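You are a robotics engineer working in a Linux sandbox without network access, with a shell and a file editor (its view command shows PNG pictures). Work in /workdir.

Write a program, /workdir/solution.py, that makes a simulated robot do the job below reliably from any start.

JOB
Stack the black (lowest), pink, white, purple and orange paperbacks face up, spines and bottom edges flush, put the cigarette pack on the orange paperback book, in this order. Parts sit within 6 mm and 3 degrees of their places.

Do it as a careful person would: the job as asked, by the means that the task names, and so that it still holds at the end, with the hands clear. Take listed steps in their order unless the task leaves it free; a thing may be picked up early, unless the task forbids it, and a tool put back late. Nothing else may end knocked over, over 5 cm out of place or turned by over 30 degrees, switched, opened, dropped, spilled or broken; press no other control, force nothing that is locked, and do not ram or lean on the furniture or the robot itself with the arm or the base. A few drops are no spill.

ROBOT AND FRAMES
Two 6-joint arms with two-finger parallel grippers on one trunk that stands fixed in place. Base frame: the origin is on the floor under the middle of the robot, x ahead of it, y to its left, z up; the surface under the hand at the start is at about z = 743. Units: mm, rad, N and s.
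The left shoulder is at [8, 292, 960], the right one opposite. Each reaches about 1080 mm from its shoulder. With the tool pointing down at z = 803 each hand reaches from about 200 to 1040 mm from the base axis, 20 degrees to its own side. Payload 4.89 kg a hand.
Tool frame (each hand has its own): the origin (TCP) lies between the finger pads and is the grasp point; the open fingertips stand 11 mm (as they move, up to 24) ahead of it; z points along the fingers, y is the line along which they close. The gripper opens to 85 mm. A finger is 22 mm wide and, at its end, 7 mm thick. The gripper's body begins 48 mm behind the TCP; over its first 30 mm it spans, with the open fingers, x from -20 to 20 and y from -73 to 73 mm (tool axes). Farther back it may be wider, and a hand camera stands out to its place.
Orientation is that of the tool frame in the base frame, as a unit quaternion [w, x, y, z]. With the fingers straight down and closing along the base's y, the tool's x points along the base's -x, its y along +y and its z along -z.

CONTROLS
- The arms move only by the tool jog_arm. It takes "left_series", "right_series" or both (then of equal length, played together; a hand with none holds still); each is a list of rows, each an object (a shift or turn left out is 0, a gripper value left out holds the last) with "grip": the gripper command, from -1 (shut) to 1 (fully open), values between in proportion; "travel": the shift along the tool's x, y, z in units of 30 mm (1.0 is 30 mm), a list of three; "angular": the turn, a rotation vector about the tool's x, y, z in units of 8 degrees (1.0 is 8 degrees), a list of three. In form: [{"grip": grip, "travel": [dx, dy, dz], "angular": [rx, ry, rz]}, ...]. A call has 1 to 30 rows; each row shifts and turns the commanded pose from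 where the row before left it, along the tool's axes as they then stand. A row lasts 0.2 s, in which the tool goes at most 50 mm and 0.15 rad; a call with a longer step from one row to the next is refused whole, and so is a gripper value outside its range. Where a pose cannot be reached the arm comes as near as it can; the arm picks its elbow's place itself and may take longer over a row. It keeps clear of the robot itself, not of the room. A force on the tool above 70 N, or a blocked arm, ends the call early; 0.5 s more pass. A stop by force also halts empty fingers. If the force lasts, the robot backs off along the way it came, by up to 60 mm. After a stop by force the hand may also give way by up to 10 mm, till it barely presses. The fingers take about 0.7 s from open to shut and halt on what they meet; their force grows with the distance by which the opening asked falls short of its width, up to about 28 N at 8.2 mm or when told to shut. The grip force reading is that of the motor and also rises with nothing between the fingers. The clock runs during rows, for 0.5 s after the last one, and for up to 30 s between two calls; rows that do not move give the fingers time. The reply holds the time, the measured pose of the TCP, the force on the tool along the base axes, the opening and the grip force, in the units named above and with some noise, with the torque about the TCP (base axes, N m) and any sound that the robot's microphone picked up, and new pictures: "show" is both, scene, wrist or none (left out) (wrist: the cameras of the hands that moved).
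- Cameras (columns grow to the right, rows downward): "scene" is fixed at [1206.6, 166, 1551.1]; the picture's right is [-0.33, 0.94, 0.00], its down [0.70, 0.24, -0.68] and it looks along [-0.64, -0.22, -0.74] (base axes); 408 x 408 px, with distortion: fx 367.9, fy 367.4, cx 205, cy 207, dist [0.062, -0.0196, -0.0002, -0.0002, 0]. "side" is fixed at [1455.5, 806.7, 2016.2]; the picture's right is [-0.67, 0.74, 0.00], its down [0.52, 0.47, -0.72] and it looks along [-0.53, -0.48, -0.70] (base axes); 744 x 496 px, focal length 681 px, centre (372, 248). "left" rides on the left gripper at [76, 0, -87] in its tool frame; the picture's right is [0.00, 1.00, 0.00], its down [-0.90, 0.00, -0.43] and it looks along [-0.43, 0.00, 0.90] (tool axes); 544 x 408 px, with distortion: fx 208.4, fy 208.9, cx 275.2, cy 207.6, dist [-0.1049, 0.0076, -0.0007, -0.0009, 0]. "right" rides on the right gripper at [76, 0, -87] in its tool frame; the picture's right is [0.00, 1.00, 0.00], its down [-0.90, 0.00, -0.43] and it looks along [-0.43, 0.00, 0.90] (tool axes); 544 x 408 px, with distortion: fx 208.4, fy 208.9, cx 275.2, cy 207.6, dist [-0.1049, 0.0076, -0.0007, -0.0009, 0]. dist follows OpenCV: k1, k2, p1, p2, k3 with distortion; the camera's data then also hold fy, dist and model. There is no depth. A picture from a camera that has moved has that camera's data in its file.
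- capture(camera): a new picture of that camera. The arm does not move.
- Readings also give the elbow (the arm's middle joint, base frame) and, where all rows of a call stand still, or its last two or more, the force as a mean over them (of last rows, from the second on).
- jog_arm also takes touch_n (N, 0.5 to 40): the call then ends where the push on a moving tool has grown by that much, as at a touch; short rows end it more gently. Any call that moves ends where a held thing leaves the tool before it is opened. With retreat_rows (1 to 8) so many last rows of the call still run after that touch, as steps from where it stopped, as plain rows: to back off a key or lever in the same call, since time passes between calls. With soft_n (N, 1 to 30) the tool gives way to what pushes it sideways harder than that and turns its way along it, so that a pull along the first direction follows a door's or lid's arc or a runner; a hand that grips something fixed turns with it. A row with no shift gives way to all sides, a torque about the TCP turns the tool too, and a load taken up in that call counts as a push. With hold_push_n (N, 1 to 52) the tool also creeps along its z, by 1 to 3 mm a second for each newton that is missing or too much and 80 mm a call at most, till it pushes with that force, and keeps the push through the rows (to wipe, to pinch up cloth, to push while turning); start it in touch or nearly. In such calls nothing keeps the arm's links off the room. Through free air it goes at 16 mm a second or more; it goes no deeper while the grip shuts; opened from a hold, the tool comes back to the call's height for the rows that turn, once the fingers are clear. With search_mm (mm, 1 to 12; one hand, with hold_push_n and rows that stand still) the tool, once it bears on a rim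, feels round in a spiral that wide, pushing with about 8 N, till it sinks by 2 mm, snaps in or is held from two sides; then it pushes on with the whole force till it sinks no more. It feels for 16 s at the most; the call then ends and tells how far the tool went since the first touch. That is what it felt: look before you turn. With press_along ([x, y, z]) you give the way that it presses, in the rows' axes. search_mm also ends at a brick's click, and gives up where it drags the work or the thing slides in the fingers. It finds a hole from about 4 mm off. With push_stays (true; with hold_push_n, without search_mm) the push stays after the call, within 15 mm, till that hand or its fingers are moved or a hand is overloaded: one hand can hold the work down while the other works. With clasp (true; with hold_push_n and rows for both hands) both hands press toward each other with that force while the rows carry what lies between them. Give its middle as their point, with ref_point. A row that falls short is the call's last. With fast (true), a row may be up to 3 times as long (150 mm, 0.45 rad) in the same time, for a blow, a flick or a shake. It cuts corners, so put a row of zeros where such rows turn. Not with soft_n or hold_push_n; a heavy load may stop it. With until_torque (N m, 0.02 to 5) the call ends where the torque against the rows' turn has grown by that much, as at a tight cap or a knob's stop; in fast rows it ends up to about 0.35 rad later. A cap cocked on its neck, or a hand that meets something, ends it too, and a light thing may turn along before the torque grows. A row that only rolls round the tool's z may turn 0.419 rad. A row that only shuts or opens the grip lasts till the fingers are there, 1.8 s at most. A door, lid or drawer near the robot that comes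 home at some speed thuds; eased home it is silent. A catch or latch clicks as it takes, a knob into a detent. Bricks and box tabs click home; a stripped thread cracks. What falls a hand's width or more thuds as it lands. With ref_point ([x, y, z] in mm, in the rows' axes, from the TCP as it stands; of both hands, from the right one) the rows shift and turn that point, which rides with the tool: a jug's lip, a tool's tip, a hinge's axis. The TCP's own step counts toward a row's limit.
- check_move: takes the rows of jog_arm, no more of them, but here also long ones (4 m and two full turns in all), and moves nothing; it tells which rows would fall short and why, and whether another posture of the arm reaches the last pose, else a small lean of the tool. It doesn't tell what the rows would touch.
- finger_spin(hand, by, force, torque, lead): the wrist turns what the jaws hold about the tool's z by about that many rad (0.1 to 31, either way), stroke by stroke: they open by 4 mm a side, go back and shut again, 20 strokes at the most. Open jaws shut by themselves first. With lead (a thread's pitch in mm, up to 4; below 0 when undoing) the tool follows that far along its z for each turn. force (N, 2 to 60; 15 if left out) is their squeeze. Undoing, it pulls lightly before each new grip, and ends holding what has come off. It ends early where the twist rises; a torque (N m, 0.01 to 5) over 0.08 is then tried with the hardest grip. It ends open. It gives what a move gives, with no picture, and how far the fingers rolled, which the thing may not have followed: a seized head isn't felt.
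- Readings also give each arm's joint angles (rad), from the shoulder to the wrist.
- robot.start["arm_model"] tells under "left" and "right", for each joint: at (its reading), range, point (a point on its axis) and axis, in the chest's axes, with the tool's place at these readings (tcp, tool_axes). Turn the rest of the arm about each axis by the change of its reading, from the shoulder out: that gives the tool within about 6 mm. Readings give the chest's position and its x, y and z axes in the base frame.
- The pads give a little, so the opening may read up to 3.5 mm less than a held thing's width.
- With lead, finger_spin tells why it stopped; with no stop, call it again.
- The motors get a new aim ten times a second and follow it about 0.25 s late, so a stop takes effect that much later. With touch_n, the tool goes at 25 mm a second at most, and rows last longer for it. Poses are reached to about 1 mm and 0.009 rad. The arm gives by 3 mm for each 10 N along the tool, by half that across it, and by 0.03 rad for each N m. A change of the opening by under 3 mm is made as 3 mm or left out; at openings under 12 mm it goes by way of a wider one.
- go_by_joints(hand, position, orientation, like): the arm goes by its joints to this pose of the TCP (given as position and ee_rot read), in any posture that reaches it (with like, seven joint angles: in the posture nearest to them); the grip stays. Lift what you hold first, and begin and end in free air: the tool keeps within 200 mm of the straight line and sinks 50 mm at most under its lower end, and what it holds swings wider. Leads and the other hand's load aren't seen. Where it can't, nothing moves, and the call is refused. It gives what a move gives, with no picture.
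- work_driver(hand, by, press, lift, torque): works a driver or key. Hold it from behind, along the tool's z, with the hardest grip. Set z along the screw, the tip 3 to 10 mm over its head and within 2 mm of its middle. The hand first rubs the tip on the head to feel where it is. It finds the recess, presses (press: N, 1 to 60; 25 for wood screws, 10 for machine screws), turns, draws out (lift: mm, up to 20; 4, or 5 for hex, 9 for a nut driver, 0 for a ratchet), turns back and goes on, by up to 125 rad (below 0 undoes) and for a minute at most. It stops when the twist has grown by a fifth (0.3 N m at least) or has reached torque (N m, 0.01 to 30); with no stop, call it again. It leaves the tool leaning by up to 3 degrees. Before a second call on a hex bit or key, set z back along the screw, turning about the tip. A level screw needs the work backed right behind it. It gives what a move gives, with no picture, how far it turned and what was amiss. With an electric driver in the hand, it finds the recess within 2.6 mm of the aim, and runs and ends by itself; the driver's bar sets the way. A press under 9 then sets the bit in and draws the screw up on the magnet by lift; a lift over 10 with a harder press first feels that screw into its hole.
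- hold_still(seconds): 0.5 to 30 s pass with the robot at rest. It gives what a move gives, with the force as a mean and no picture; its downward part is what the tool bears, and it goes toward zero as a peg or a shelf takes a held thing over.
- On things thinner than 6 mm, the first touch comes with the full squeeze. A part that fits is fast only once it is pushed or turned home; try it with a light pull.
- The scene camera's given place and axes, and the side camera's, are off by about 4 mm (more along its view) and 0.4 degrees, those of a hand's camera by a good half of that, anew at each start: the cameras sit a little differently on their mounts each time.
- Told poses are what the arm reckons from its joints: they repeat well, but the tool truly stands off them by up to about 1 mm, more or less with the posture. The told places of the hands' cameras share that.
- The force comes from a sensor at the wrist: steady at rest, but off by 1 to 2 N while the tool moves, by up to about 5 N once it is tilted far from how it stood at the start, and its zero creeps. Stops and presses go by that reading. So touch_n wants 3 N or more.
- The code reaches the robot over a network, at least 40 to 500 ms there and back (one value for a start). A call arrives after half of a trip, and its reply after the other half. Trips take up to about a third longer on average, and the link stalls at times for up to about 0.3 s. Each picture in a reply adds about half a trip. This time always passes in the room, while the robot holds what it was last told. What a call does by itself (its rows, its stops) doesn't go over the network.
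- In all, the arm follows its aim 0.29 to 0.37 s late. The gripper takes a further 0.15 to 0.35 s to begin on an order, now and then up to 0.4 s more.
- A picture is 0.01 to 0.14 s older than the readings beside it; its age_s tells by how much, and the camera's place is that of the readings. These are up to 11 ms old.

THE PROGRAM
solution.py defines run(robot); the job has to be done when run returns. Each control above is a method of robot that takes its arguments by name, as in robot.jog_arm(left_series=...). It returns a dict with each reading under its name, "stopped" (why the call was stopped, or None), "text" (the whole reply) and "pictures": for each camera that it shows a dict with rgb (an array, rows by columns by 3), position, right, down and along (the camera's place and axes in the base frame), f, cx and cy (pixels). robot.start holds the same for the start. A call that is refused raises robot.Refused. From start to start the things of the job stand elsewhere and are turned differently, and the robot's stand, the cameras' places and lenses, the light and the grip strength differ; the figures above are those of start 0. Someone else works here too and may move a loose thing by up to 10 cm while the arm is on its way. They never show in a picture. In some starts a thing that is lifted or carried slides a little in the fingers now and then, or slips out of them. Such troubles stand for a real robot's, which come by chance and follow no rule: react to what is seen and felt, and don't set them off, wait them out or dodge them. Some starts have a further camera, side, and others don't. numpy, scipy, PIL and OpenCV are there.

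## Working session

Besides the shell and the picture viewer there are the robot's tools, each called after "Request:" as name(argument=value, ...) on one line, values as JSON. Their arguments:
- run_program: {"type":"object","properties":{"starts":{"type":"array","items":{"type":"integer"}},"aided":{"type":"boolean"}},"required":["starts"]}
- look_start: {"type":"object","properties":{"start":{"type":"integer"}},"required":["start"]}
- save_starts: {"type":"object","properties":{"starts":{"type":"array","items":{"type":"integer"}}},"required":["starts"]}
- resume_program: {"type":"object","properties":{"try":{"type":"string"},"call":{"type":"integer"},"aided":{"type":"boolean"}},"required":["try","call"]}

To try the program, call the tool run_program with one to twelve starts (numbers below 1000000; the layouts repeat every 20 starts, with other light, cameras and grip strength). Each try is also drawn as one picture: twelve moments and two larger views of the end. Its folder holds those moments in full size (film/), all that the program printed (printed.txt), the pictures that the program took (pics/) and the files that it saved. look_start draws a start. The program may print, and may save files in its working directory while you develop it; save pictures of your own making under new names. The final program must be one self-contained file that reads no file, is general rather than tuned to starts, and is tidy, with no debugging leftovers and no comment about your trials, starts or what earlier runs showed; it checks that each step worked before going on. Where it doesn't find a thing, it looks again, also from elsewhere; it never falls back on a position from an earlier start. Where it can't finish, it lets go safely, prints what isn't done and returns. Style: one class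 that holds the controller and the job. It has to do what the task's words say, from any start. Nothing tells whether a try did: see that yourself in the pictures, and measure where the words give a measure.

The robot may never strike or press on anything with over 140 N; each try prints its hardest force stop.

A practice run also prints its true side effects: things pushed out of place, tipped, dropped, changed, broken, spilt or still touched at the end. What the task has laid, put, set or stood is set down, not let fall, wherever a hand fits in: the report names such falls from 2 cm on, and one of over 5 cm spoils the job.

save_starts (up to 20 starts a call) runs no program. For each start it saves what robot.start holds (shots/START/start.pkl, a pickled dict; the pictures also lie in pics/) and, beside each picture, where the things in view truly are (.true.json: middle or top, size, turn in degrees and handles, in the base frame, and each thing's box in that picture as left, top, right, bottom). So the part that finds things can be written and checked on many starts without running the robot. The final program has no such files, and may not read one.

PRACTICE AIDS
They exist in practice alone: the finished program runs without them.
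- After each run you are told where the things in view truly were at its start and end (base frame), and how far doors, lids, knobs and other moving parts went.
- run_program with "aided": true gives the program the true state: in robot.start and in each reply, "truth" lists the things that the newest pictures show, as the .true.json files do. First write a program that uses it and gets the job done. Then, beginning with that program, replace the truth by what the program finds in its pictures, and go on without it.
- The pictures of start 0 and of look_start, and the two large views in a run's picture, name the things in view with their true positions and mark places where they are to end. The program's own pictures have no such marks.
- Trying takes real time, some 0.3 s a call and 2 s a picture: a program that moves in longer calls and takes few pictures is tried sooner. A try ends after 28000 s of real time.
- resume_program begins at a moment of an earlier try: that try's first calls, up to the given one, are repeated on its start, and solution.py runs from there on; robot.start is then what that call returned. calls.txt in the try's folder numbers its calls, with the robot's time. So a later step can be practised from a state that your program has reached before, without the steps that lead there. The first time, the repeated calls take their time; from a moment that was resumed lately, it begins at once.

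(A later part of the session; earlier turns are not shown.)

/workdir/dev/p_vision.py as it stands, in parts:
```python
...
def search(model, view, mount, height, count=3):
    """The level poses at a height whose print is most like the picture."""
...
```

Request:
run_program(starts=[201,203,205,206,207,213,214,209], aided=true)

```text
start 201: the program ran to its end; ended at 506 s after 291 calls; force stops 0; side effects: none; picture: runs/016_start201/film.png
truly, at the start (base frame, mm): black paperback book middle [578.0, -283.0, 755.0], turned 104.0 degrees; pale pink paperback book middle [506.0, -199.0, 745.0], turned 154.0 degrees; white paperback book middle [411.0, -42.0, 746.0], turned 161.0 degrees; purple paperback book middle [522.0, 209.0, 748.0], turned -84.0 degrees; orange paperback book middle [525.0, 391.0, 747.0], turned -87.0 degrees; cigarette pack middle [764.0, -20.0, 753.0], turned 65.0 degrees; cover of the black paperback book middle [579.0, -283.0, 771.0], turned to -0.0 degrees (shut 0.0, open 180.0); front half of the black paperback book middle [579.0, -283.0, 765.0], turned to -0.0 degrees (shut 0.0, open 180.0); cover of the purple paperback book middle [522.0, 209.0, 762.0], turned to -0.0 degrees (shut 0.0, open 180.0); front half of the purple paperback book middle [522.0, 209.0, 757.0], turned to -0.0 degrees (shut 0.0, open 180.0); cover of the pale pink paperback book middle [506.0, -199.0, 751.0], turned to -0.0 degrees (shut 0.0, open 180.0); front half of the pale pink paperback book middle [506.0, -199.0, 749.0], turned to -0.0 degrees (shut 0.0, open 180.0); cover of the orange paperback book middle [525.0, 391.0, 758.0], turned to -0.0 degrees (shut 0.0, open 180.0); front half of the orange paperback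 book middle [525.0, 391.0, 754.0], turned to -0.0 degrees (shut 0.0, open 180.0); cover of the white paperback book middle [411.0, -42.0, 754.0], turned to -0.0 degrees (shut 0.0, open 180.0); front half of the white paperback book middle [411.0, -42.0, 751.0], turned to -0.0 degrees (shut 0.0, open 180.0)
truly, at the end (base frame, mm): black paperback book middle [685.0, -227.0, 748.0], turned 155.0 degrees; pale pink paperback book middle [687.0, -223.0, 766.0], turned 154.0 degrees; white paperback book middle [686.0, -222.0, 776.0], turned 155.0 degrees; purple paperback book middle [704.0, -212.0, 790.0], turned 154.0 degrees; orange paperback book middle [710.0, -211.0, 809.0], turned 154.0 degrees; cigarette pack middle [711.0, -208.0, 831.0], turned 155.0 degrees; cigarette pack lid middle [693.0, -245.0, 834.0], turned to -0.0 degrees (shut 0.0, open 150.0); cover of the white paperback book middle [686.0, -222.0, 784.0], turned to -0.0 degrees (shut 0.0, open 180.0); front half of the white paperback book middle [686.0, -222.0, 781.0], turned to -0.0 degrees (shut 0.0, open 180.0); cover of the orange paperback book middle [710.0, -211.0, 820.0], turned to -0.0 degrees (shut 0.0, open 180.0); front half of the orange paperback book middle [710.0, -211.0, 816.0], turned to -0.0 degrees (shut 0.0, open 180.0); cover of the purple paperback book middle [704.0, -212.0, 804.0], turned to -0.0 degrees (shut 0.0, open 180.0); cover of the pale pink paperback book middle [687.0, -223.0, 772.0], turned to -0.0 degrees (shut 0.0, open 180.0); front half of the purple paperback book middle [704.0, -212.0, 799.0], turned to -0.0 degrees (shut 0.0, open 180.0); front half of the pale pink paperback book middle [687.0, -223.0, 770.0], turned to -0.0 degrees (shut 0.0,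 open 180.0); cover of the black paperback book middle [685.0, -227.0, 763.0], turned to -0.0 degrees (shut 0.0, open 180.0)
truly, parts that move: cover of the black paperback book turns from 0 (shut) to 180 (open) degrees: -0 at the start, -0 to -0 on the way, -0 at the end; front half of the black paperback book turns from 0 (shut) to 180 (open) degrees: -0 at the start, -0 to -0 on the way, -0 at the end; cover of the purple paperback book turns from 0 (shut) to 180 (open) degrees: -0 at the start, -0 to -0 on the way, -0 at the end; front half of the purple paperback book turns from 0 (shut) to 180 (open) degrees: -0 at the start, -0 to -0 on the way, -0 at the end; cover of the pale pink paperback book turns from 0 (shut) to 180 (open) degrees: -0 at the start, -0 to -0 on the way, -0 at the end; front half of the pale pink paperback book turns from 0 (shut) to 180 (open) degrees: -0 at the start, -0 to -0 on the way, -0 at the end; cover of the orange paperback book turns from 0 (shut) to 180 (open) degrees: -0 at the start, -0 to -0 on the way, -0 at the end; front half of the orange paperback book turns from 0 (shut) to 180 (open) degrees: -0 at the start, -0 to -0 on the way, -0 at the end
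errors 2.0/-1 2.1/0 1.6/-1 2.4/-1 3.2/1
stack 6 plans 12 ['in_place white False off 4.5 [ 0.7  1.2 -1.4]'] real 793s

start 203: the program ran to its end; ended at 406 s after 212 calls; force stops 0; side effects: none; picture: runs/016_start203/film.png
truly, at the start (base frame, mm): black paperback book middle [618.0, -244.0, 755.0], turned 91.0 degrees; pale pink paperback book middle [568.0, -145.0, 745.0], turned 141.0 degrees; white paperback book middle [429.0, -7.0, 746.0], turned 150.0 degrees; purple paperback book middle [565.0, 211.0, 748.0], turned 91.0 degrees; orange paperback book middle [581.0, 397.0, 747.0], turned 126.0 degrees; cigarette pack middle [853.0, 59.0, 753.0], turned 143.0 degrees; cover of the purple paperback book middle [565.0, 211.0, 762.0], turned to -0.0 degrees (shut 0.0, open 180.0); front half of the purple paperback book middle [565.0, 211.0, 757.0], turned to -0.0 degrees (shut 0.0, open 180.0); cover of the orange paperback book middle [581.0, 397.0, 758.0], turned to -0.0 degrees (shut 0.0, open 180.0); front half of the orange paperback book middle [581.0, 397.0, 754.0], turned to -0.0 degrees (shut 0.0, open 180.0); cover of the black paperback book middle [619.0, -245.0, 771.0], turned to -0.0 degrees (shut 0.0, open 180.0); cover of the pale pink paperback book middle [568.0, -145.0, 751.0], turned to -0.0 degrees (shut 0.0, open 180.0); front half of the black paperback book middle [618.0, -244.0, 765.0], turned to -0.0 degrees (shut 0.0, open 180.0); front half of the pale pink paperback book middle [568.0, -145.0, 749.0], turned to -0.0 degrees (shut 0.0, open 180.0); cover of the white paperback book middle [429.0, -7.0, 754.0], turned to -0.0 degrees (shut 0.0, open 180.0); front half of the white paperback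 book middle [429.0, -7.0, 751.0], turned to -0.0 degrees (shut 0.0, open 180.0)
truly, at the end (base frame, mm): black paperback book middle [771.0, -125.0, 748.0], turned 152.0 degrees; pale pink paperback book middle [774.0, -121.0, 766.0], turned 152.0 degrees; white paperback book middle [773.0, -119.0, 776.0], turned 151.0 degrees; purple paperback book middle [790.0, -108.0, 790.0], turned 152.0 degrees; orange paperback book middle [796.0, -109.0, 809.0], turned 152.0 degrees; cigarette pack middle [797.0, -106.0, 831.0], turned 152.0 degrees; cigarette pack lid middle [778.0, -143.0, 834.0], turned to -0.0 degrees (shut 0.0, open 150.0); cover of the white paperback book middle [773.0, -119.0, 784.0], turned to -0.0 degrees (shut 0.0, open 180.0); front half of the white paperback book middle [773.0, -119.0, 781.0], turned to -0.0 degrees (shut 0.0, open 180.0); cover of the pale pink paperback book middle [774.0, -121.0, 772.0], turned to -0.0 degrees (shut 0.0, open 180.0); cover of the black paperback book middle [771.0, -125.0, 763.0], turned to -0.0 degrees (shut 0.0, open 180.0); front half of the pale pink paperback book middle [774.0, -121.0, 770.0], turned to -0.0 degrees (shut 0.0, open 180.0); cover of the yellow paperback book middle [752.0, 612.0, 775.0], turned to -0.0 degrees (shut 0.0, open 180.0); cover of the orange paperback book middle [796.0, -109.0, 820.0], turned to -0.0 degrees (shut 0.0, open 180.0); front half of the black paperback book middle [771.0, -125.0, 758.0], turned to -0.0 degrees (shut 0.0, open 180.0); front half of the yellow paperback book middle [752.0, 612.0, 772.0], turned to -0.0 degrees (shut 0.0, open 180.0)
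truly, parts that move: cover of the purple paperback book turns from 0 (shut) to 180 (open) degrees: -0 at the start, -0 to -0 on the way, -0 at the end; front half of the purple paperback book turns from 0 (shut) to 180 (open) degrees: -0 at the start, -0 to -0 on the way, -0 at the end; cover of the orange paperback book turns from 0 (shut) to 180 (open) degrees: -0 at the start, -0 to -0 on the way, -0 at the end; front half of the orange paperback book turns from 0 (shut) to 180 (open) degrees: -0 at the start, -0 to -0 on the way, -0 at the end; cover of the black paperback book turns from 0 (shut) to 180 (open) degrees: -0 at the start, -0 to -0 on the way, -0 at the end; cover of the pale pink paperback book turns from 0 (shut) to 180 (open) degrees: -0 at the start, -0 to -0 on the way, -0 at the end; front half of the black paperback book turns from 0 (shut) to 180 (open) degrees: -0 at the start, -0 to -0 on the way, -0 at the end; front half of the pale pink paperback book turns from 0 (shut) to 180 (open) degrees: -0 at the start, -0 to -0 on the way, -0 at the end
errors 1.7/0 0.8/-1 1.5/0 1.1/0 3.2/0
stack 6 plans 10 ['close_in False purple cov 0.00 [] d[0. 0. 0. ', 'hover False purple', 'close_in False purple cov 1.00 [10, 13] d[ 0.'] real 610s

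start 205: the program ran to its end; ended at 423 s after 249 calls; force stops 0; side effects: none; picture: runs/016_start205/film.png
truly, at the start (base frame, mm): black paperback book middle [691.0, -293.0, 755.0], turned 93.0 degrees; pale pink paperback book middle [638.0, -196.0, 745.0], turned 143.0 degrees; white paperback book middle [477.0, -45.0, 746.0], turned 152.0 degrees; purple paperback book middle [620.0, 208.0, 748.0], turned 75.0 degrees; orange paperback book middle [659.0, 392.0, 747.0], turned 83.0 degrees; cigarette pack middle [833.0, 13.0, 753.0], turned 49.0 degrees; cover of the purple paperback book middle [620.0, 208.0, 762.0], turned to -0.0 degrees (shut 0.0, open 180.0); front half of the purple paperback book middle [620.0, 208.0, 757.0], turned to -0.0 degrees (shut 0.0, open 180.0); cover of the orange paperback book middle [659.0, 392.0, 758.0], turned to -0.0 degrees (shut 0.0, open 180.0); front half of the orange paperback book middle [659.0, 392.0, 754.0], turned to -0.0 degrees (shut 0.0, open 180.0); cover of the black paperback book middle [692.0, -294.0, 771.0], turned to -0.0 degrees (shut 0.0, open 180.0); front half of the black paperback book middle [692.0, -294.0, 765.0], turned to -0.0 degrees (shut 0.0, open 180.0); cover of the pale pink paperback book middle [638.0, -196.0, 751.0], turned to -0.0 degrees (shut 0.0, open 180.0); front half of the pale pink paperback book middle [638.0, -196.0, 749.0], turned to -0.0 degrees (shut 0.0, open 180.0); cigarette pack lid middle [801.0, 40.0, 756.0], turned to -0.0 degrees (shut 0.0, open 150.0); cover of the white paperback book middle [477.0, -45.0, 754.0], turned to -0.0 degrees (shut 0.0, open 180.0)
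truly, at the end (base frame, mm): black paperback book middle [678.0, -121.0, 748.0], turned 134.0 degrees; pale pink paperback book middle [682.0, -117.0, 766.0], turned 134.0 degrees; white paperback book middle [682.0, -118.0, 776.0], turned 133.0 degrees; purple paperback book middle [701.0, -112.0, 790.0], turned 133.0 degrees; orange paperback book middle [707.0, -113.0, 809.0], turned 134.0 degrees; cigarette pack middle [710.0, -112.0, 831.0], turned 134.0 degrees; cigarette pack lid middle [680.0, -141.0, 834.0], turned to -0.0 degrees (shut 0.0, open 150.0); cover of the white paperback book middle [682.0, -118.0, 784.0], turned to -0.0 degrees (shut 0.0, open 180.0); cover of the orange paperback book middle [707.0, -113.0, 820.0], turned to -0.0 degrees (shut 0.0, open 180.0); front half of the white paperback book middle [682.0, -118.0, 781.0], turned to -0.0 degrees (shut 0.0, open 180.0); front half of the orange paperback book middle [707.0, -113.0, 816.0], turned to -0.0 degrees (shut 0.0, open 180.0); cover of the purple paperback book middle [701.0, -112.0, 804.0], turned to -0.0 degrees (shut 0.0, open 180.0); cover of the pale pink paperback book middle [682.0, -117.0, 772.0], turned to -0.0 degrees (shut 0.0, open 180.0); cover of the black paperback book middle [678.0, -121.0, 763.0], turned to -0.0 degrees (shut 0.0, open 180.0); front half of the purple paperback book middle [701.0, -112.0, 799.0], turned to -0.0 degrees (shut 0.0, open 180.0); front half of the pale pink paperback book middle [682.0, -117.0, 770.0], turned to -0.0 degrees (shut 0.0, open 180.0)
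truly, parts that move: cover of the purple paperback book turns from 0 (shut) to 180 (open) degrees: -0 at the start, -0 to -0 on the way, -0 at the end; front half of the purple paperback book turns from 0 (shut) to 180 (open) degrees: -0 at the start, -0 to -0 on the way, -0 at the end; cover of the orange paperback book turns from 0 (shut) to 180 (open) degrees: -0 at the start, -0 to -0 on the way, -0 at the end; front half of the orange paperback book turns from 0 (shut) to 180 (open) degrees: -0 at the start, -0 to -0 on the way, -0 at the end; cover of the black paperback book turns from 0 (shut) to 180 (open) degrees: -0 at the start, -0 to -0 on the way, -0 at the end; front half of the black paperback book turns from 0 (shut) to 180 (open) degrees: -0 at the start, -0 to -0 on the way, -0 at the end; cover of the pale pink paperback book turns from 0 (shut) to 180 (open) degrees: -0 at the start, -0 to -0 on the way, -0 at the end; front half of the pale pink paperback book turns from 0 (shut) to 180 (open) degrees: -0 at the start, -0 to -0 on the way, -0 at the end
errors 0.8/0 2.6/-1 0.5/-1 0.6/0 3.2/0
stack 6 plans 10 [] real 652s

start 206: the program ran to its end; ended at 1148 s after 413 calls; force stops 0; side effects: none; picture: runs/016_start206/film.png
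truly, at the start (base frame, mm): black paperback book middle [753.0, -227.0, 755.0], turned 92.0 degrees; pale pink paperback book middle [701.0, -129.0, 745.0], turned 142.0 degrees; white paperback book middle [604.0, 11.0, 746.0], turned 153.0 degrees; purple paperback book middle [702.0, 221.0, 748.0], turned 91.0 degrees; orange paperback book middle [810.0, 433.0, 747.0], turned -6.0 degrees; cigarette pack middle [971.0, 129.0, 753.0], turned 32.0 degrees; cover of the purple paperback book middle [702.0, 221.0, 762.0], turned to -0.0 degrees (shut 0.0, open 180.0); front half of the purple paperback book middle [702.0, 221.0, 757.0], turned to -0.0 degrees (shut 0.0, open 180.0); cover of the pale pink paperback book middle [701.0, -129.0, 751.0], turned to -0.0 degrees (shut 0.0, open 180.0); cover of the black paperback book middle [754.0, -227.0, 771.0], turned to -0.0 degrees (shut 0.0, open 180.0); front half of the pale pink paperback book middle [701.0, -129.0, 749.0], turned to -0.0 degrees (shut 0.0, open 180.0); front half of the black paperback book middle [754.0, -227.0, 765.0], turned to -0.0 degrees (shut 0.0, open 180.0); cover of the white paperback book middle [604.0, 11.0, 754.0], turned to -0.0 degrees (shut 0.0, open 180.0); front half of the white paperback book middle [604.0, 11.0, 751.0], turned to -0.0 degrees (shut 0.0, open 180.0); cover of the orange paperback book middle [810.0, 433.0, 758.0], turned to -0.0 degrees (shut 0.0, open 180.0); front half of the orange paperback book middle [810.0, 433.0, 754.0], turned to -0.0 degrees (shut 0.0, open 180.0)
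truly, at the end (base frame, mm): black paperback book middle [911.0, -249.0, 748.0], turned 54.0 degrees; pale pink paperback book middle [839.0, 19.0, 745.0], turned 74.0 degrees; white paperback book middle [604.0, 11.0, 746.0], turned 153.0 degrees; purple paperback book middle [702.0, 221.0, 748.0], turned 91.0 degrees; orange paperback book middle [810.0, 433.0, 747.0], turned -6.0 degrees; cigarette pack middle [971.0, 129.0, 753.0], turned 32.0 degrees; cover of the purple paperback book middle [702.0, 221.0, 762.0], turned to -0.0 degrees (shut 0.0, open 180.0); front half of the purple paperback book middle [702.0, 221.0, 757.0], turned to -0.0 degrees (shut 0.0, open 180.0); cover of the orange paperback book middle [810.0, 433.0, 758.0], turned to -0.0 degrees (shut 0.0, open 180.0); front half of the orange paperback book middle [810.0, 433.0, 754.0], turned to -0.0 degrees (shut 0.0, open 180.0); cover of the white paperback book middle [604.0, 11.0, 754.0], turned to -0.0 degrees (shut 0.0, open 180.0); front half of the white paperback book middle [604.0, 11.0, 751.0], turned to -0.0 degrees (shut 0.0, open 180.0)
truly, parts that move: cover of the purple paperback book turns from 0 (shut) to 180 (open) degrees: -0 at the start, -0 to -0 on the way, -0 at the end; front half of the purple paperback book turns from 0 (shut) to 180 (open) degrees: -0 at the start, -0 to -0 on the way, -0 at the end; cover of the pale pink paperback book turns from 0 (shut) to 180 (open) degrees: -0 at the start, -0 to -0 on the way, -0 at the end; cover of the black paperback book turns from 0 (shut) to 180 (open) degrees: -0 at the start, -0 to -0 on the way, -0 at the end; front half of the pale pink paperback book turns from 0 (shut) to 180 (open) degrees: -0 at the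 start, -0 to -0 on the way, -0 at the end; front half of the black paperback book turns from 0 (shut) to 180 (open) degrees: -0 at the start, -0 to -0 on the way, -0 at the end; cover of the white paperback book turns from 0 (shut) to 180 (open) degrees: -0 at the start, -0 to -0 on the way, -0 at the end; front half of the white paperback book turns from 0 (shut) to 180 (open) degrees: -0 at the start, -0 to -0 on the way, -0 at the end
Stopped: too many attempts. Not in the stack: black book, pink book, white book, purple book, orange book, cigarette pack.
errors 282.6/20 409.2/99 539.3/37 718.8/-60 344.0/38
stack 0 plans 45 ['!! hunted black', 'hover False black', '!! hunted black', 'hover False black', '!! hunted black', 'hover False black', '!! hunted black', 'hover False black'] real 1544s

start 207: the program ran to its end; ended at 597 s after 289 calls; force stops 0; side effects: none; picture: runs/016_start207/film.png
truly, at the start (base frame, mm): black paperback book middle [657.0, -237.0, 755.0], turned 82.0 degrees; pale pink paperback book middle [621.0, -132.0, 745.0], turned 132.0 degrees; white paperback book middle [460.0, -9.0, 746.0], turned 157.0 degrees; purple paperback book middle [622.0, 204.0, 748.0], turned 95.0 degrees; orange paperback book middle [673.0, 416.0, 747.0], turned -145.0 degrees; cigarette pack middle [837.0, 38.0, 753.0], turned -36.0 degrees; cover of the black paperback book middle [657.0, -238.0, 771.0], turned to -0.0 degrees (shut 0.0, open 180.0); front half of the black paperback book middle [657.0, -237.0, 765.0], turned to -0.0 degrees (shut 0.0, open 180.0); cover of the purple paperback book middle [622.0, 204.0, 762.0], turned to -0.0 degrees (shut 0.0, open 180.0); front half of the purple paperback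 book middle [622.0, 204.0, 757.0], turned to -0.0 degrees (shut 0.0, open 180.0); cover of the pale pink paperback book middle [621.0, -132.0, 751.0], turned to -0.0 degrees (shut 0.0, open 180.0); front half of the pale pink paperback book middle [621.0, -132.0, 749.0], turned to -0.0 degrees (shut 0.0, open 180.0); cover of the orange paperback book middle [673.0, 416.0, 758.0], turned to -0.0 degrees (shut 0.0, open 180.0); front half of the orange paperback book middle [673.0, 416.0, 754.0], turned to -0.0 degrees (shut 0.0, open 180.0); cover of the white paperback book middle [460.0, -9.0, 754.0], turned to -0.0 degrees (shut 0.0, open 180.0); front half of the white paperback book middle [460.0, -9.0, 751.0], turned to -0.0 degrees (shut 0.0, open 180.0)
truly, at the end (base frame, mm): black paperback book middle [809.0, -185.0, 748.0], turned 133.0 degrees; pale pink paperback book middle [815.0, -178.0, 766.0], turned 133.0 degrees; white paperback book middle [814.0, -178.0, 776.0], turned 134.0 degrees; purple paperback book middle [833.0, -176.0, 790.0], turned 133.0 degrees; orange paperback book middle [838.0, -177.0, 809.0], turned 133.0 degrees; cigarette pack middle [841.0, -176.0, 831.0], turned 133.0 degrees; cigarette pack lid middle [810.0, -205.0, 834.0], turned to -0.0 degrees (shut 0.0, open 150.0); cover of the white paperback book middle [814.0, -178.0, 784.0], turned to -0.0 degrees (shut 0.0, open 180.0); front half of the white paperback book middle [814.0, -178.0, 781.0], turned to -0.0 degrees (shut 0.0, open 180.0); cover of the black paperback book middle [809.0, -185.0, 763.0], turned to -0.0 degrees (shut 0.0, open 180.0); cover of the orange paperback book middle [838.0, -177.0, 820.0], turned to -0.0 degrees (shut 0.0, open 180.0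); cover of the pale pink paperback book middle [815.0, -178.0, 772.0], turned to -0.0 degrees (shut 0.0, open 180.0); front half of the black paperback book middle [809.0, -185.0, 758.0], turned to -0.0 degrees (shut 0.0, open 180.0); front half of the pale pink paperback book middle [815.0, -178.0, 770.0], turned to -0.0 degrees (shut 0.0, open 180.0); front half of the orange paperback book middle [838.0, -177.0, 816.0], turned to -0.0 degrees (shut 0.0, open 180.0); cover of the purple paperback book middle [833.0, -176.0, 804.0], turned to -0.0 degrees (shut 0.0, open 180.0)
truly, parts that move: cover of the black paperback book turns from 0 (shut) to 180 (open) degrees: -0 at the start, -0 to -0 on the way, -0 at the end; front half of the black paperback book turns from 0 (shut) to 180 (open) degrees: -0 at the start, -0 to -0 on the way, -0 at the end; cover of the purple paperback book turns from 0 (shut) to 180 (open) degrees: -0 at the start, -0 to -0 on the way, -0 at the end; front half of the purple paperback book turns from 0 (shut) to 180 (open) degrees: -0 at the start, -0 to -0 on the way, -0 at the end; cover of the pale pink paperback book turns from 0 (shut) to 180 (open) degrees: -0 at the start, -0 to -0 on the way, -0 at the end; front half of the pale pink paperback book turns from 0 (shut) to 180 (open) degrees: -0 at the start, -0 to -0 on the way, -0 at the end; cover of the orange paperback book turns from 0 (shut) to 180 (open) degrees: -0 at the start, -0 to -0 on the way, -0 at the end; front half of the orange paperback book turns from 0 (shut) to 180 (open) degrees: -0 at the start, -0 to -0 on the way, -0 at the end
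errors 2.9/0 1.6/1 0.7/0 0.7/0 3.2/0
stack 6 plans 12 ['!! TRUTH moved white pap [ 19. -42.   0.] yaw', 'in_place pack False off 2.3 [ 0.1 -1.2 -1.6]'] real 760s

start 213: the program ran to its end; ended at 698 s after 301 calls; force stops 0; side effects: none; picture: runs/016_start213/film.png
truly, at the start (base frame, mm): black paperback book middle [824.0, -322.0, 755.0], turned 102.0 degrees; pale pink paperback book middle [756.0, -234.0, 745.0], turned 152.0 degrees; white paperback book middle [563.0, -90.0, 746.0], turned 149.0 degrees; purple paperback book middle [774.0, 79.0, 748.0], turned 177.0 degrees; orange paperback book middle [754.0, 348.0, 747.0], turned -102.0 degrees; cigarette pack middle [956.0, 61.0, 753.0], turned 115.0 degrees; cover of the pale pink paperback book middle [756.0, -234.0, 751.0], turned to -0.0 degrees (shut 0.0, open 180.0); front half of the pale pink paperback book middle [756.0, -234.0, 749.0], turned to -0.0 degrees (shut 0.0, open 180.0); cover of the black paperback book middle [825.0, -322.0, 771.0], turned to -0.0 degrees (shut 0.0, open 180.0); front half of the black paperback book middle [825.0, -322.0, 765.0], turned to -0.0 degrees (shut 0.0, open 180.0); cover of the white paperback book middle [563.0, -90.0, 754.0], turned to -0.0 degrees (shut 0.0, open 180.0); front half of the white paperback book middle [563.0, -90.0, 751.0], turned to -0.0 degrees (shut 0.0, open 180.0); cover of the purple paperback book middle [774.0, 79.0, 762.0], turned to -0.0 degrees (shut 0.0, open 180.0); front half of the purple paperback book middle [774.0, 79.0, 757.0], turned to -0.0 degrees (shut 0.0, open 180.0); cover of the orange paperback book middle [754.0, 348.0, 758.0], turned to -0.0 degrees (shut 0.0,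 open 180.0); front half of the orange paperback book middle [754.0, 348.0, 754.0], turned to -0.0 degrees (shut 0.0, open 180.0)
truly, at the end (base frame, mm): black paperback book middle [803.0, 41.0, 748.0], turned 140.0 degrees; pale pink paperback book middle [807.0, 44.0, 766.0], turned 140.0 degrees; white paperback book middle [807.0, 45.0, 776.0], turned 139.0 degrees; purple paperback book middle [826.0, 50.0, 790.0], turned 140.0 degrees; orange paperback book middle [831.0, 51.0, 809.0], turned 140.0 degrees; cigarette pack middle [832.0, 55.0, 831.0], turned 139.0 degrees; wooden book rack middle [655.0, 660.0, 808.0], turned 180.0 degrees; book middle [665.0, 735.0, 857.0], turned 90.0 degrees
truly, parts that move: cover of the pale pink paperback book turns from 0 (shut) to 180 (open) degrees: -0 at the start, -0 to -0 on the way, -0 at the end; front half of the pale pink paperback book turns from 0 (shut) to 180 (open) degrees: -0 at the start, -0 to -0 on the way, -0 at the end; cover of the black paperback book turns from 0 (shut) to 180 (open) degrees: -0 at the start, -0 to -0 on the way, -0 at the end; front half of the black paperback book turns from 0 (shut) to 180 (open) degrees: -0 at the start, -0 to -0 on the way, -0 at the end; cover of the white paperback book turns from 0 (shut) to 180 (open) degrees: -0 at the start, -0 to -0 on the way, -0 at the end; front half of the white paperback book turns from 0 (shut) to 180 (open) degrees: -0 at the start, -0 to -0 on the way, -0 at the end; cover of the purple paperback book turns from 0 (shut) to 180 (open) degrees: -0 at the start, -0 to -0 on the way, -0 at the end; front half of the purple paperback book turns from 0 (shut) to 180 (open) degrees: -0 at the start, -0 to -0 on the way,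 -0 at the end
errors 2.0/0 2.0/-1 2.3/0 1.4/0 4.1/-1
stack 6 plans 14 [] real 849s

start 214: the program ran to its end; ended at 535 s after 291 calls; force stops 0; side effects: none; picture: runs/016_start214/film.png
truly, at the start (base frame, mm): black paperback book middle [680.0, -389.0, 755.0], turned 101.0 degrees; pale pink paperback book middle [613.0, -300.0, 745.0], turned 151.0 degrees; white paperback book middle [488.0, -159.0, 746.0], turned 161.0 degrees; purple paperback book middle [712.0, 52.0, 748.0], turned 5.0 degrees; orange paperback book middle [648.0, 293.0, 747.0], turned 88.0 degrees; cigarette pack middle [878.0, 6.0, 753.0], turned 82.0 degrees; cover of the black paperback book middle [681.0, -389.0, 771.0], turned to -0.0 degrees (shut 0.0, open 180.0); front half of the black paperback book middle [680.0, -389.0, 765.0], turned to -0.0 degrees (shut 0.0, open 180.0); cover of the pale pink paperback book middle [613.0, -300.0, 751.0], turned to -0.0 degrees (shut 0.0, open 180.0); front half of the pale pink paperback book middle [613.0, -300.0, 749.0], turned to -0.0 degrees (shut 0.0, open 180.0); cover of the orange paperback book middle [648.0, 293.0, 758.0], turned to -0.0 degrees (shut 0.0, open 180.0); front half of the orange paperback book middle [648.0, 293.0, 754.0], turned to -0.0 degrees (shut 0.0, open 180.0); cover of the purple paperback book middle [712.0, 52.0, 762.0], turned to -0.0 degrees (shut 0.0, open 180.0); front half of the purple paperback book middle [712.0, 52.0, 757.0], turned to -0.0 degrees (shut 0.0, open 180.0); cover of the white paperback book middle [488.0, -159.0, 754.0], turned to -0.0 degrees (shut 0.0, open 180.0); front half of the white paperback book middle [488.0, -159.0, 751.0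], turned to -0.0 degrees (shut 0.0, open 180.0)
truly, at the end (base frame, mm): black paperback book middle [810.0, -220.0, 748.0], turned -171.0 degrees; pale pink paperback book middle [809.0, -214.0, 766.0], turned -171.0 degrees; white paperback book middle [808.0, -214.0, 776.0], turned -171.0 degrees; purple paperback book middle [817.0, -196.0, 790.0], turned -171.0 degrees; orange paperback book middle [821.0, -191.0, 809.0], turned -171.0 degrees; cigarette pack middle [820.0, -189.0, 831.0], turned -171.0 degrees; wooden book rack middle [555.0, 610.0, 808.0], turned -180.0 degrees; book middle [565.0, 685.0, 857.0], turned 90.0 degrees; cigarette pack lid middle [826.0, -230.0, 834.0], turned to -0.0 degrees (shut 0.0, open 150.0); cover of the yellow paperback book middle [802.0, 462.0, 775.0], turned to -0.0 degrees (shut 0.0, open 180.0); front half of the yellow paperback book middle [802.0, 462.0, 772.0], turned to -0.0 degrees (shut 0.0, open 180.0); yellow paperback book middle [802.0, 462.0, 765.0], turned 86.0 degrees; cover of the blue paperback book middle [800.0, 465.0, 760.0], turned to -0.0 degrees (shut 0.0, open 180.0); cover of the white paperback book middle [808.0, -214.0, 784.0], turned to -0.0 degrees (shut 0.0, open 180.0); front half of the blue paperback book middle [800.0, 465.0, 756.0], turned to -0.0 degrees (shut 0.0, open 180.0); front half of the white paperback book middle [808.0, -214.0, 781.0], turned to -0.0 degrees (shut 0.0, open 180.0)
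truly, parts that move: cover of the black paperback book turns from 0 (shut) to 180 (open) degrees: -0 at the start, -0 to -0 on the way, -0 at the end; front half of the black paperback book turns from 0 (shut) to 180 (open) degrees: -0 at the start, -0 to -0 on the way, -0 at the end; cover of the pale pink paperback book turns from 0 (shut) to 180 (open) degrees: -0 at the start, -0 to -0 on the way, -0 at the end; front half of the pale pink paperback book turns from 0 (shut) to 180 (open) degrees: -0 at the start, -0 to -0 on the way, -0 at the end; cover of the orange paperback book turns from 0 (shut) to 180 (open) degrees: -0 at the start, -0 to -0 on the way, -0 at the end; front half of the orange paperback book turns from 0 (shut) to 180 (open) degrees: -0 at the start, -0 to -0 on the way, -0 at the end; cover of the purple paperback book turns from 0 (shut) to 180 (open) degrees: -0 at the start, -0 to -0 on the way, -0 at the end; front half of the purple paperback book turns from 0 (shut) to 180 (open) degrees: -0 at the start, -0 to -0 on the way, -0 at the end
errors 0.4/0 0.8/0 0.8/0 0.9/0 2.2/0
stack 6 plans 12 [] real 795s

start 209: the program ran to its end; ended at 592 s after 285 calls; force stops 0; side effects: none; picture: runs/016_start209/film.png
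truly, at the start (base frame, mm): black paperback book middle [783.0, -365.0, 755.0], turned 105.0 degrees; pale pink paperback book middle [709.0, -282.0, 745.0], turned 155.0 degrees; white paperback book middle [512.0, -150.0, 746.0], turned 149.0 degrees; purple paperback book middle [643.0, 76.0, 748.0], turned 102.0 degrees; orange paperback book middle [655.0, 319.0, 747.0], turned 168.0 degrees; cigarette pack middle [873.0, 54.0, 753.0], turned 169.0 degrees; cover of the purple paperback book middle [643.0, 76.0, 762.0], turned to -0.0 degrees (shut 0.0, open 180.0); cover of the pale pink paperback book middle [709.0, -282.0, 751.0], turned to -0.0 degrees (shut 0.0, open 180.0); front half of the pale pink paperback book middle [709.0, -282.0, 749.0], turned to -0.0 degrees (shut 0.0, open 180.0); front half of the purple paperback book middle [643.0, 76.0, 757.0], turned to -0.0 degrees (shut 0.0, open 180.0); cover of the black paperback book middle [783.0, -365.0, 771.0], turned to -0.0 degrees (shut 0.0, open 180.0); front half of the black paperback book middle [783.0, -365.0, 765.0], turned to -0.0 degrees (shut 0.0, open 180.0); cover of the white paperback book middle [512.0, -150.0, 754.0], turned to -0.0 degrees (shut 0.0, open 180.0); front half of the white paperback book middle [512.0, -150.0, 751.0], turned to -0.0 degrees (shut 0.0, open 180.0); cover of the orange paperback book middle [655.0, 319.0, 758.0], turned to -0.0 degrees (shut 0.0, open 180.0); front half of the orange paperback book middle [655.0, 319.0, 754.0], turned to -0.0 degrees (shut 0.0, open 180.0)
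truly, at the end (base frame, mm): black paperback book middle [858.0, -100.0, 748.0], turned -154.0 degrees; pale pink paperback book middle [854.0, -94.0, 766.0], turned -154.0 degrees; white paperback book middle [853.0, -94.0, 776.0], turned -154.0 degrees; purple paperback book middle [857.0, -74.0, 790.0], turned -154.0 degrees; orange paperback book middle [859.0, -69.0, 809.0], turned -155.0 degrees; cigarette pack middle [858.0, -65.0, 831.0], turned -154.0 degrees; wooden book rack middle [605.0, 610.0, 808.0], turned 180.0 degrees; book middle [615.0, 685.0, 857.0], turned 90.0 degrees; cover of the yellow paperback book middle [852.0, 462.0, 775.0], turned to -0.0 degrees (shut 0.0, open 180.0); front half of the yellow paperback book middle [852.0, 462.0, 772.0], turned to -0.0 degrees (shut 0.0, open 180.0); yellow paperback book middle [852.0, 462.0, 765.0], turned 86.0 degrees
truly, parts that move: cover of the purple paperback book turns from 0 (shut) to 180 (open) degrees: -0 at the start, -0 to -0 on the way, -0 at the end; cover of the pale pink paperback book turns from 0 (shut) to 180 (open) degrees: -0 at the start, -0 to -0 on the way, -0 at the end; front half of the pale pink paperback book turns from 0 (shut) to 180 (open) degrees: -0 at the start, -0 to -0 on the way, -0 at the end; front half of the purple paperback book turns from 0 (shut) to 180 (open) degrees: -0 at the start, -0 to -0 on the way, -0 at the end; cover of the black paperback book turns from 0 (shut) to 180 (open) degrees: -0 at the start, -0 to -0 on the way, -0 at the end; front half of the black paperback book turns from 0 (shut) to 180 (open) degrees: -0 at the start, -0 to -0 on the way, -0 at the end; cover of the white paperback book turns from 0 (shut) to 180 (open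) degrees: -0 at the start, -0 to -0 on the way, -0 at the end; front half of the white paperback book turns from 0 (shut) to 180 (open) degrees: -0 at the start, -0 to -0 on the way, -0 at the end
errors 1.2/0 1.0/0 0.9/0 0.4/-1 4.1/1
stack 6 plans 13 [] real 723s
```

```bash
cd /workdir/runs && grep -v "hold (" 016_start206/log.txt | cut -c1-210 | sed -n 8,45p; echo; grep -h -E "PLAN.*push|follow.*'touch_n': 12" -A0 016_start21[34]/log.txt | cut -c1-200 | head -5
```

```text
  12    21 PLAN black -> black ('push', "('right', np.int64(1))", '(914.0 -243.6 53.9)') 10.6s
  17    52      see True black (753.0 -227.1 91.6) lv8.1 LEAN true (753 -227 92) z755 tilt 3 cov 1.00 [62, 62] d[ 0.2  0.3  0.1 -0.1] z29.0 tilt 3.2 moved 0.5
  19    59       follow True {'touch_n': 5} {'right': (array([ 0.7, -0.2,  0.6]), array([-0.5, -0.3,  0.3]), array([181.6,   0. ]))}
  22    70       follow True {'touch_n': 12} {'right': (array([ 0.1, -0.1,  0.5]), array([-2. ,  0.7,  0.8]), array([143.9,   0. ]))}
  27    73      see True black (910.2 -249.3 53.8) lv0.0 true (911 -249 54) z748 tilt 0 cov 1.00 [62, 29] d[-3.8 -5.7 -0.1 -0.1] z20.8 tilt 0.1 moved 7.1
  27    73 PLAN black -> pink ('push', "('right', np.int64(3))", '(646.3 -235.7 141.8)') 6.7s
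  31    83      see True pink (699.0 -126.9 141.8) lv0.0 true (701 -129 142) z745 tilt 0 cov 1.00 [12, 45, 54] d[-1.3  1.6 -0.3 -0.2] z8.7 tilt 2.0 moved 2.2
  33    90       follow True {'touch_n': 5} {'right': (array([-0.1,  0.5,  0.2]), array([ 0. , -0.4,  0.2]), array([231.8,   0. ]))}
  35    96       follow True {'touch_n': 12} {'right': (array([-0.1, -0. ,  0.5]), array([ 0.1,  0.9, -0.1]), array([231.8,   0. ]))}
  40   100      see True pink (644.0 -234.1 141.5) lv0.0 true (646 -236 142) z745 tilt 0 cov 1.00 [48, 62] d[-2.4  1.6 -0.3 -0.4] z8.7 tilt 0.7 moved 3.4
  40   100 PLAN black -> pink ('carry', '0', '(840.0 20.0 75.0)') 15.1s
  45   115      see True pink (645.4 -235.3 141.4) lv0.0 true (646 -236 142) z745 tilt 0 cov 0.92 [39, 56, 36] d[ 1.4 -1.2  2.  -0.2] z11.0 tilt 0.4 moved 2.1
  49   120    close_in True pink cov 0.63 [21, 34] d[-0.4  0.4 -0.2  0.1] z10.7 tilt 0.2
  50   123       follow True {'touch_n': 5} {'left': (array([ 0.1, -0.3, -0.3]), array([0.7, 0.3, 0.3]), array([141.4,   2.5])), 'right': (array([-0.9, -0.6, -0.3]), array([-0.1, -0.2,  0.6]), array([321.4,   2
  76   163      see True pink (838.4 20.6 74.2) lv0.0 true (839 19 74) z745 tilt 0 cov 0.94 [17, 53, 59] d[-1.5  0.4  0.2 -0.9] z9.2 tilt 0.1 moved 3.1
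  76   163 PLAN black -> black ('push', "('right', np.int64(3))", '(746.3 -178.6 79.5)') 4.2s
  80   175      see False black (910.2 -249.3 53.8) lv0.0 true (911 -249 54) z748 tilt 0 cov 0.10 [6] d[-20.8  83.1 -49.4  -3. ] z-28.4 tilt 2.7 moved 0.0
  80   175      searched ['black 0']
  84   185      see True black (910.1 -250.4 53.7) lv0.0 true (911 -249 54) z748 tilt 0 cov 1.00 [37, 62, 29] d[-0.1 -1.2  0.4 -0. ] z21.3 tilt 0.2 moved 1.3
  84   185   !! hunted black
  84   185    hover False black
  84   185 PLAN black -> black ('push', "('right', np.int64(3))", '(746.3 -179.6 79.5)') 4.1s
  88   196      see False black (910.1 -250.4 53.7) lv0.0 true (911 -249 54) z748 tilt 0 cov 0.11 [7] d[-4.9 11.1 -9.1  0.9] z11.9 tilt 2.7 moved 0.0
  88   196      searched ['black 0']
  92   205      see True black (910.2 -250.6 53.6) lv0.0 true (911 -249 54) z748 tilt 0 cov 1.00 [33, 60, 29] d[ 0.1 -0.2  0.1 -0. ] z21.3 tilt 0.4 moved 0.3
  92   205   !! hunted black
  92   205    hover False black
  92   205 PLAN black -> black ('push', "('right', np.int64(3))", '(746.4 -179.6 79.4)') 4.3s
  96   215      see False black (910.2 -250.6 53.6) lv0.0 true (911 -249 54) z748 tilt 0 cov 0.11 [7] d[ -8.   24.3 -17.    0.4] z4.0 tilt 0.8 moved 0.0
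  96   215      searched ['black 0']
 100   226      see True black (910.0 -250.5 53.7) lv0.0 true (911 -249 54) z748 tilt 0 cov 1.00 [36, 62, 29] d[-0.1  0.1  0.1  0. ] z21.3 tilt 0.2 moved 0.2
 100   226   !! hunted black
 100   226    hover False black
 100   226 PLAN black -> black ('push', "('right', np.int64(3))", '(746.3 -179.5 79.4)') 7.6s
 104   238      see False black (910.0 -250.5 53.7) lv0.0 true (911 -249 54) z748 tilt 0 cov 0.13 [8] d[  4.4 -51.7  28.1   2.2] z49.1 tilt 0.5 moved 0.0
 104   238      searched ['black 0']
 108   248      see True black (910.1 -250.5 53.7) lv0.0 true (911 -249 54) z748 tilt 0 cov 1.00 [37, 61, 29] d[ 0.  0. -0.  0.] z21.1 tilt 0.2 moved 0.1
 108   248   !! hunted black

  12    25 PLAN black -> pack ('push', "('left', np.int64(2))", '(866.6 234.3 115.5)') 20.5s
--
  23    86       follow True {'touch_n': 12} {'left': (array([-0.3, -0.3,  1.4]), array([ 0.8, -1.4,  0.6]), array([115.5,  30. ]))}
--
  60   166 PLAN black -> white ('push', "('right', np.int64(2))", '(517.7 -49.2 149.0)') 16.0s
```

```bash
cd /workdir/dev && cat > pushstat.py <<'E'
import re,glob,sys,numpy as np
for f in sorted(sum([glob.glob('../runs/%s*/log.txt'%p) for p in sys.argv[1:]],[])):
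    L=open(f).read().split('\n'); idx=[i for i,l in enumerate(L) if 'PLAN' in l]+[len(L)]
    for a,b in zip(idx,idx[1:]):
        m=re.search(r"-> (\w+) \('push', \"\('(\w+)', [a-z.\d]*\(?(\d)\)?\)\", '\(([-\d.]+) ([-\d.]+) ([-\d.]+)\)",L[a])
        if not m: continue
        n=m[1]; tg=np.array([float(x) for x in m.groups()[3:]])
        sees=[re.search(r'see \w+ %s \(([-\d.]+) ([-\d.]+) ([-\d.]+)\) lv([-\d.]+)'%n,l) for l in L[a:b]]; sees=[[float(x) for x in s.groups()] for s in sees if s]
        fo=[l for l in L[a:b] if "'touch_n': 12" in l]
        if not fo: continue
        s0,s1=np.array(sees[0]),np.array(sees[-1]); w=lambda x:(x+180)%360-180
        print('%-13s %-6s %s%s lv%3.0f>%2.0f len %3.0f turn %3.0f err %4.1f %5.1f'%(f.split('/')[2],n,m[2][0],m[3],s0[3],s1[3],np.linalg.norm(tg[:2]-s0[:2]),w(tg[2]-s0[2]),np.linalg.norm(tg[:2]-s1[:2]),w(s1[2]-tg[2])),re.sub(r"array|[()\[\]{}]",'',fo[0].split('12}')[1])[8:], 'STOP' if 'False' in fo[0] else '')
E
python3 pushstat.py 016
```

```text
016_start201  black  r1 lv  9> 0 len 132 turn  31 err  5.1  -1.0 : -0.7,  0.1, -0.1, -1.9, -1.7, -0.9, 224.9,   0.  
016_start201  black  r3 lv  0> 0 len  61 turn  14 err  2.3  -0.7 : 0.4, 0.6, 0.6, 1.2, 1.7, 0.2, 237.7,   0.  
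016_start201  black  r1 lv  0> 0 len  61 turn   9 err  1.5  -0.8 : -0.1, -0.5,  0.7, -2.2, -3.3, -0.2, 245.6,   0.  
016_start201  orange l2 lv  0> 0 len 134 turn -31 err 13.0  -0.3  0.6, 0.1, 0.6,  0.3,  0.7, -0.2, 241.6,   0.  
016_start203  black  r1 lv  9> 0 len 256 turn  62 err 19.7  -0.3 : -0.5,  0.2,  1. , -1.1, -2.7,  0.1, 242.4,   0.  
016_start203  black  r2 lv  0> 0 len  75 turn  -0 err  3.8   0.1 :  0.7, -0. ,  0.4,  1.7, -0.8,  0.1, 152.1,   7.5 
016_start205  black  r1 lv  7> 0 len 176 turn  41 err  6.9  -0.3 : -0.8,  0. ,  0. , -1.4, -1. ,  1.3, 224.,   0. 
016_start205  black  r2 lv  0> 0 len 226 turn   0 err  5.2  -0.2 :  0.9, -0.9,  0.8,  3.4, -1.7,  0.6, 133.7,   0.  
016_start205  orange l0 lv  0> 0 len  91 turn  -0 err  3.1  -0.2  0. , 0.8, 0.1, -0.1,  1.6,  0.4, 263.,   0. 
016_start206  black  r1 lv  8> 0 len 162 turn -38 err  6.9  -0.1 :  0.1, -0.1,  0.5, -2. ,  0.7,  0.8, 143.9,   0.  
016_start206  pink   r3 lv  0> 0 len 121 turn   0 err  2.8  -0.3 : -0.1, -0. ,  0.5,  0.1,  0.9, -0.1, 231.8,   0.  
016_start207  black  r1 lv  7> 0 len 190 turn  45 err 11.7  -0.5 : -0.6, -0.4,  0.5, -1.5, -0.4,  0.5, 217.2,   0.  
016_start207  black  r2 lv  0> 0 len  46 turn   7 err  1.5  -0.5 :  0.9, -0.8, -0.2,  1.3, -2. ,  0.7, 133.2,   0.  
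016_start207  pink   r1 lv  0> 0 len  90 turn   0 err  6.5  -0.3 : -0.7,  0.5,  0.2, -0.6, -0.8,  1.2, 222.5,   0.  
016_start207  orange l2 lv  0> 0 len 151 turn  -0 err  7.0   0.0   0.9, -0.1,  0.4, 1. , 1.3, 0.4, 215.,   0. 
016_start209  black  r1 lv  7> 0 len 176 turn  41 err  8.8  -0.2 : 0.4, 0.2, 0.3, -1.9, -2.3,  0.1, 236.8,   0.  
016_start209  black  r3 lv  0> 0 len  88 turn  21 err  4.3   0.1 : 0.3, 0.9, 0.8, 0.4, 4.2, 2.9, 257.2,  30.  
016_start209  black  r1 lv  0> 0 len 263 turn  39 err  4.0  -0.1 : -0. , -0.5, -0.3,  0.3, -1.6,  0.2, 295.9,   0.  
016_start209  pink   r2 lv  0> 0 len  46 turn   6 err  3.3   0.3 :  1. , -0.7,  0.2,  0.4,  0.1, -0.5, 162.,   0. 
016_start209  orange l3 lv  0> 0 len  75 turn  -0 err  3.1  -0.1  -0.6, -0.4,  0.7, -0.1,  0.4,  0.6, 257.4,   0.  
016_start213  pack   l2 lv  0> 0 len 194 turn   1 err  5.8   0.1  -0.3, -0.3,  1.4,  0.8, -1.4,  0.6, 115.5,  30.  
016_start213  white  r2 lv  0> 0 len  60 turn   0 err  1.0  -0.2 :  0.3,  0.2, -0.2,  1.6, -0.7,  0.9, 149.,   0. 
016_start213  black  r2 lv  8> 6 len 264 turn  39 err  1.7  -0.1 : -0.8, -0.8, -0.1,  1.2, -1.3, -0.4, 140.3,   0.  
016_start213  black  r1 lv  6> 0 len 180 turn   0 err  2.7  -0.4 :  0.6, -0.2,  0.6, -0.8, -1.4,  1. , 230.2,   0.  
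016_start213  pink   r2 lv  0> 0 len  44 turn   6 err  1.4  -0.1 : -0.3, -0.5,  0.6,  1.7, -0.1,  0.1, 158.2,   0.  
016_start213  orange l1 lv  0> 0 len  45 turn -10 err  4.0  -0.2  0.6, 0.5, 0.8,  1. , -1. ,  0.5, 157.,   0. 
016_start213  orange l2 lv  0> 0 len 134 turn -31 err 12.7  -0.4   0. , -0. , -0.2, 0.6, 0.1, 0. , 215.9,   0.  
016_start214  black  r1 lv  8> 0 len 282 turn  69 err 18.5  -0.5 : -0.3, -0.5,  0.2, -0.9, -1.5,  0.9, 259.4,   0.  
016_start214  black  r2 lv  0> 0 len  90 turn  21 err  7.4  -0.4 : 0.5, 0.4, 0.1, 2.6, 0.4, 2.1, 189.6,  19.1 
016_start214  orange l1 lv  0> 0 len  60 turn  14 err  4.3  -0.2  0.4, 0.1, 0.3, -0.4,  0.5, -0.3, 191.,   0. 
016_start214  pack   l3 lv  0> 0 len  79 turn   0 err  0.9  -0.7  -0.7, -0.5, -0.1, 0.8, 0. , 0.2, 171.7,  27.2 
```

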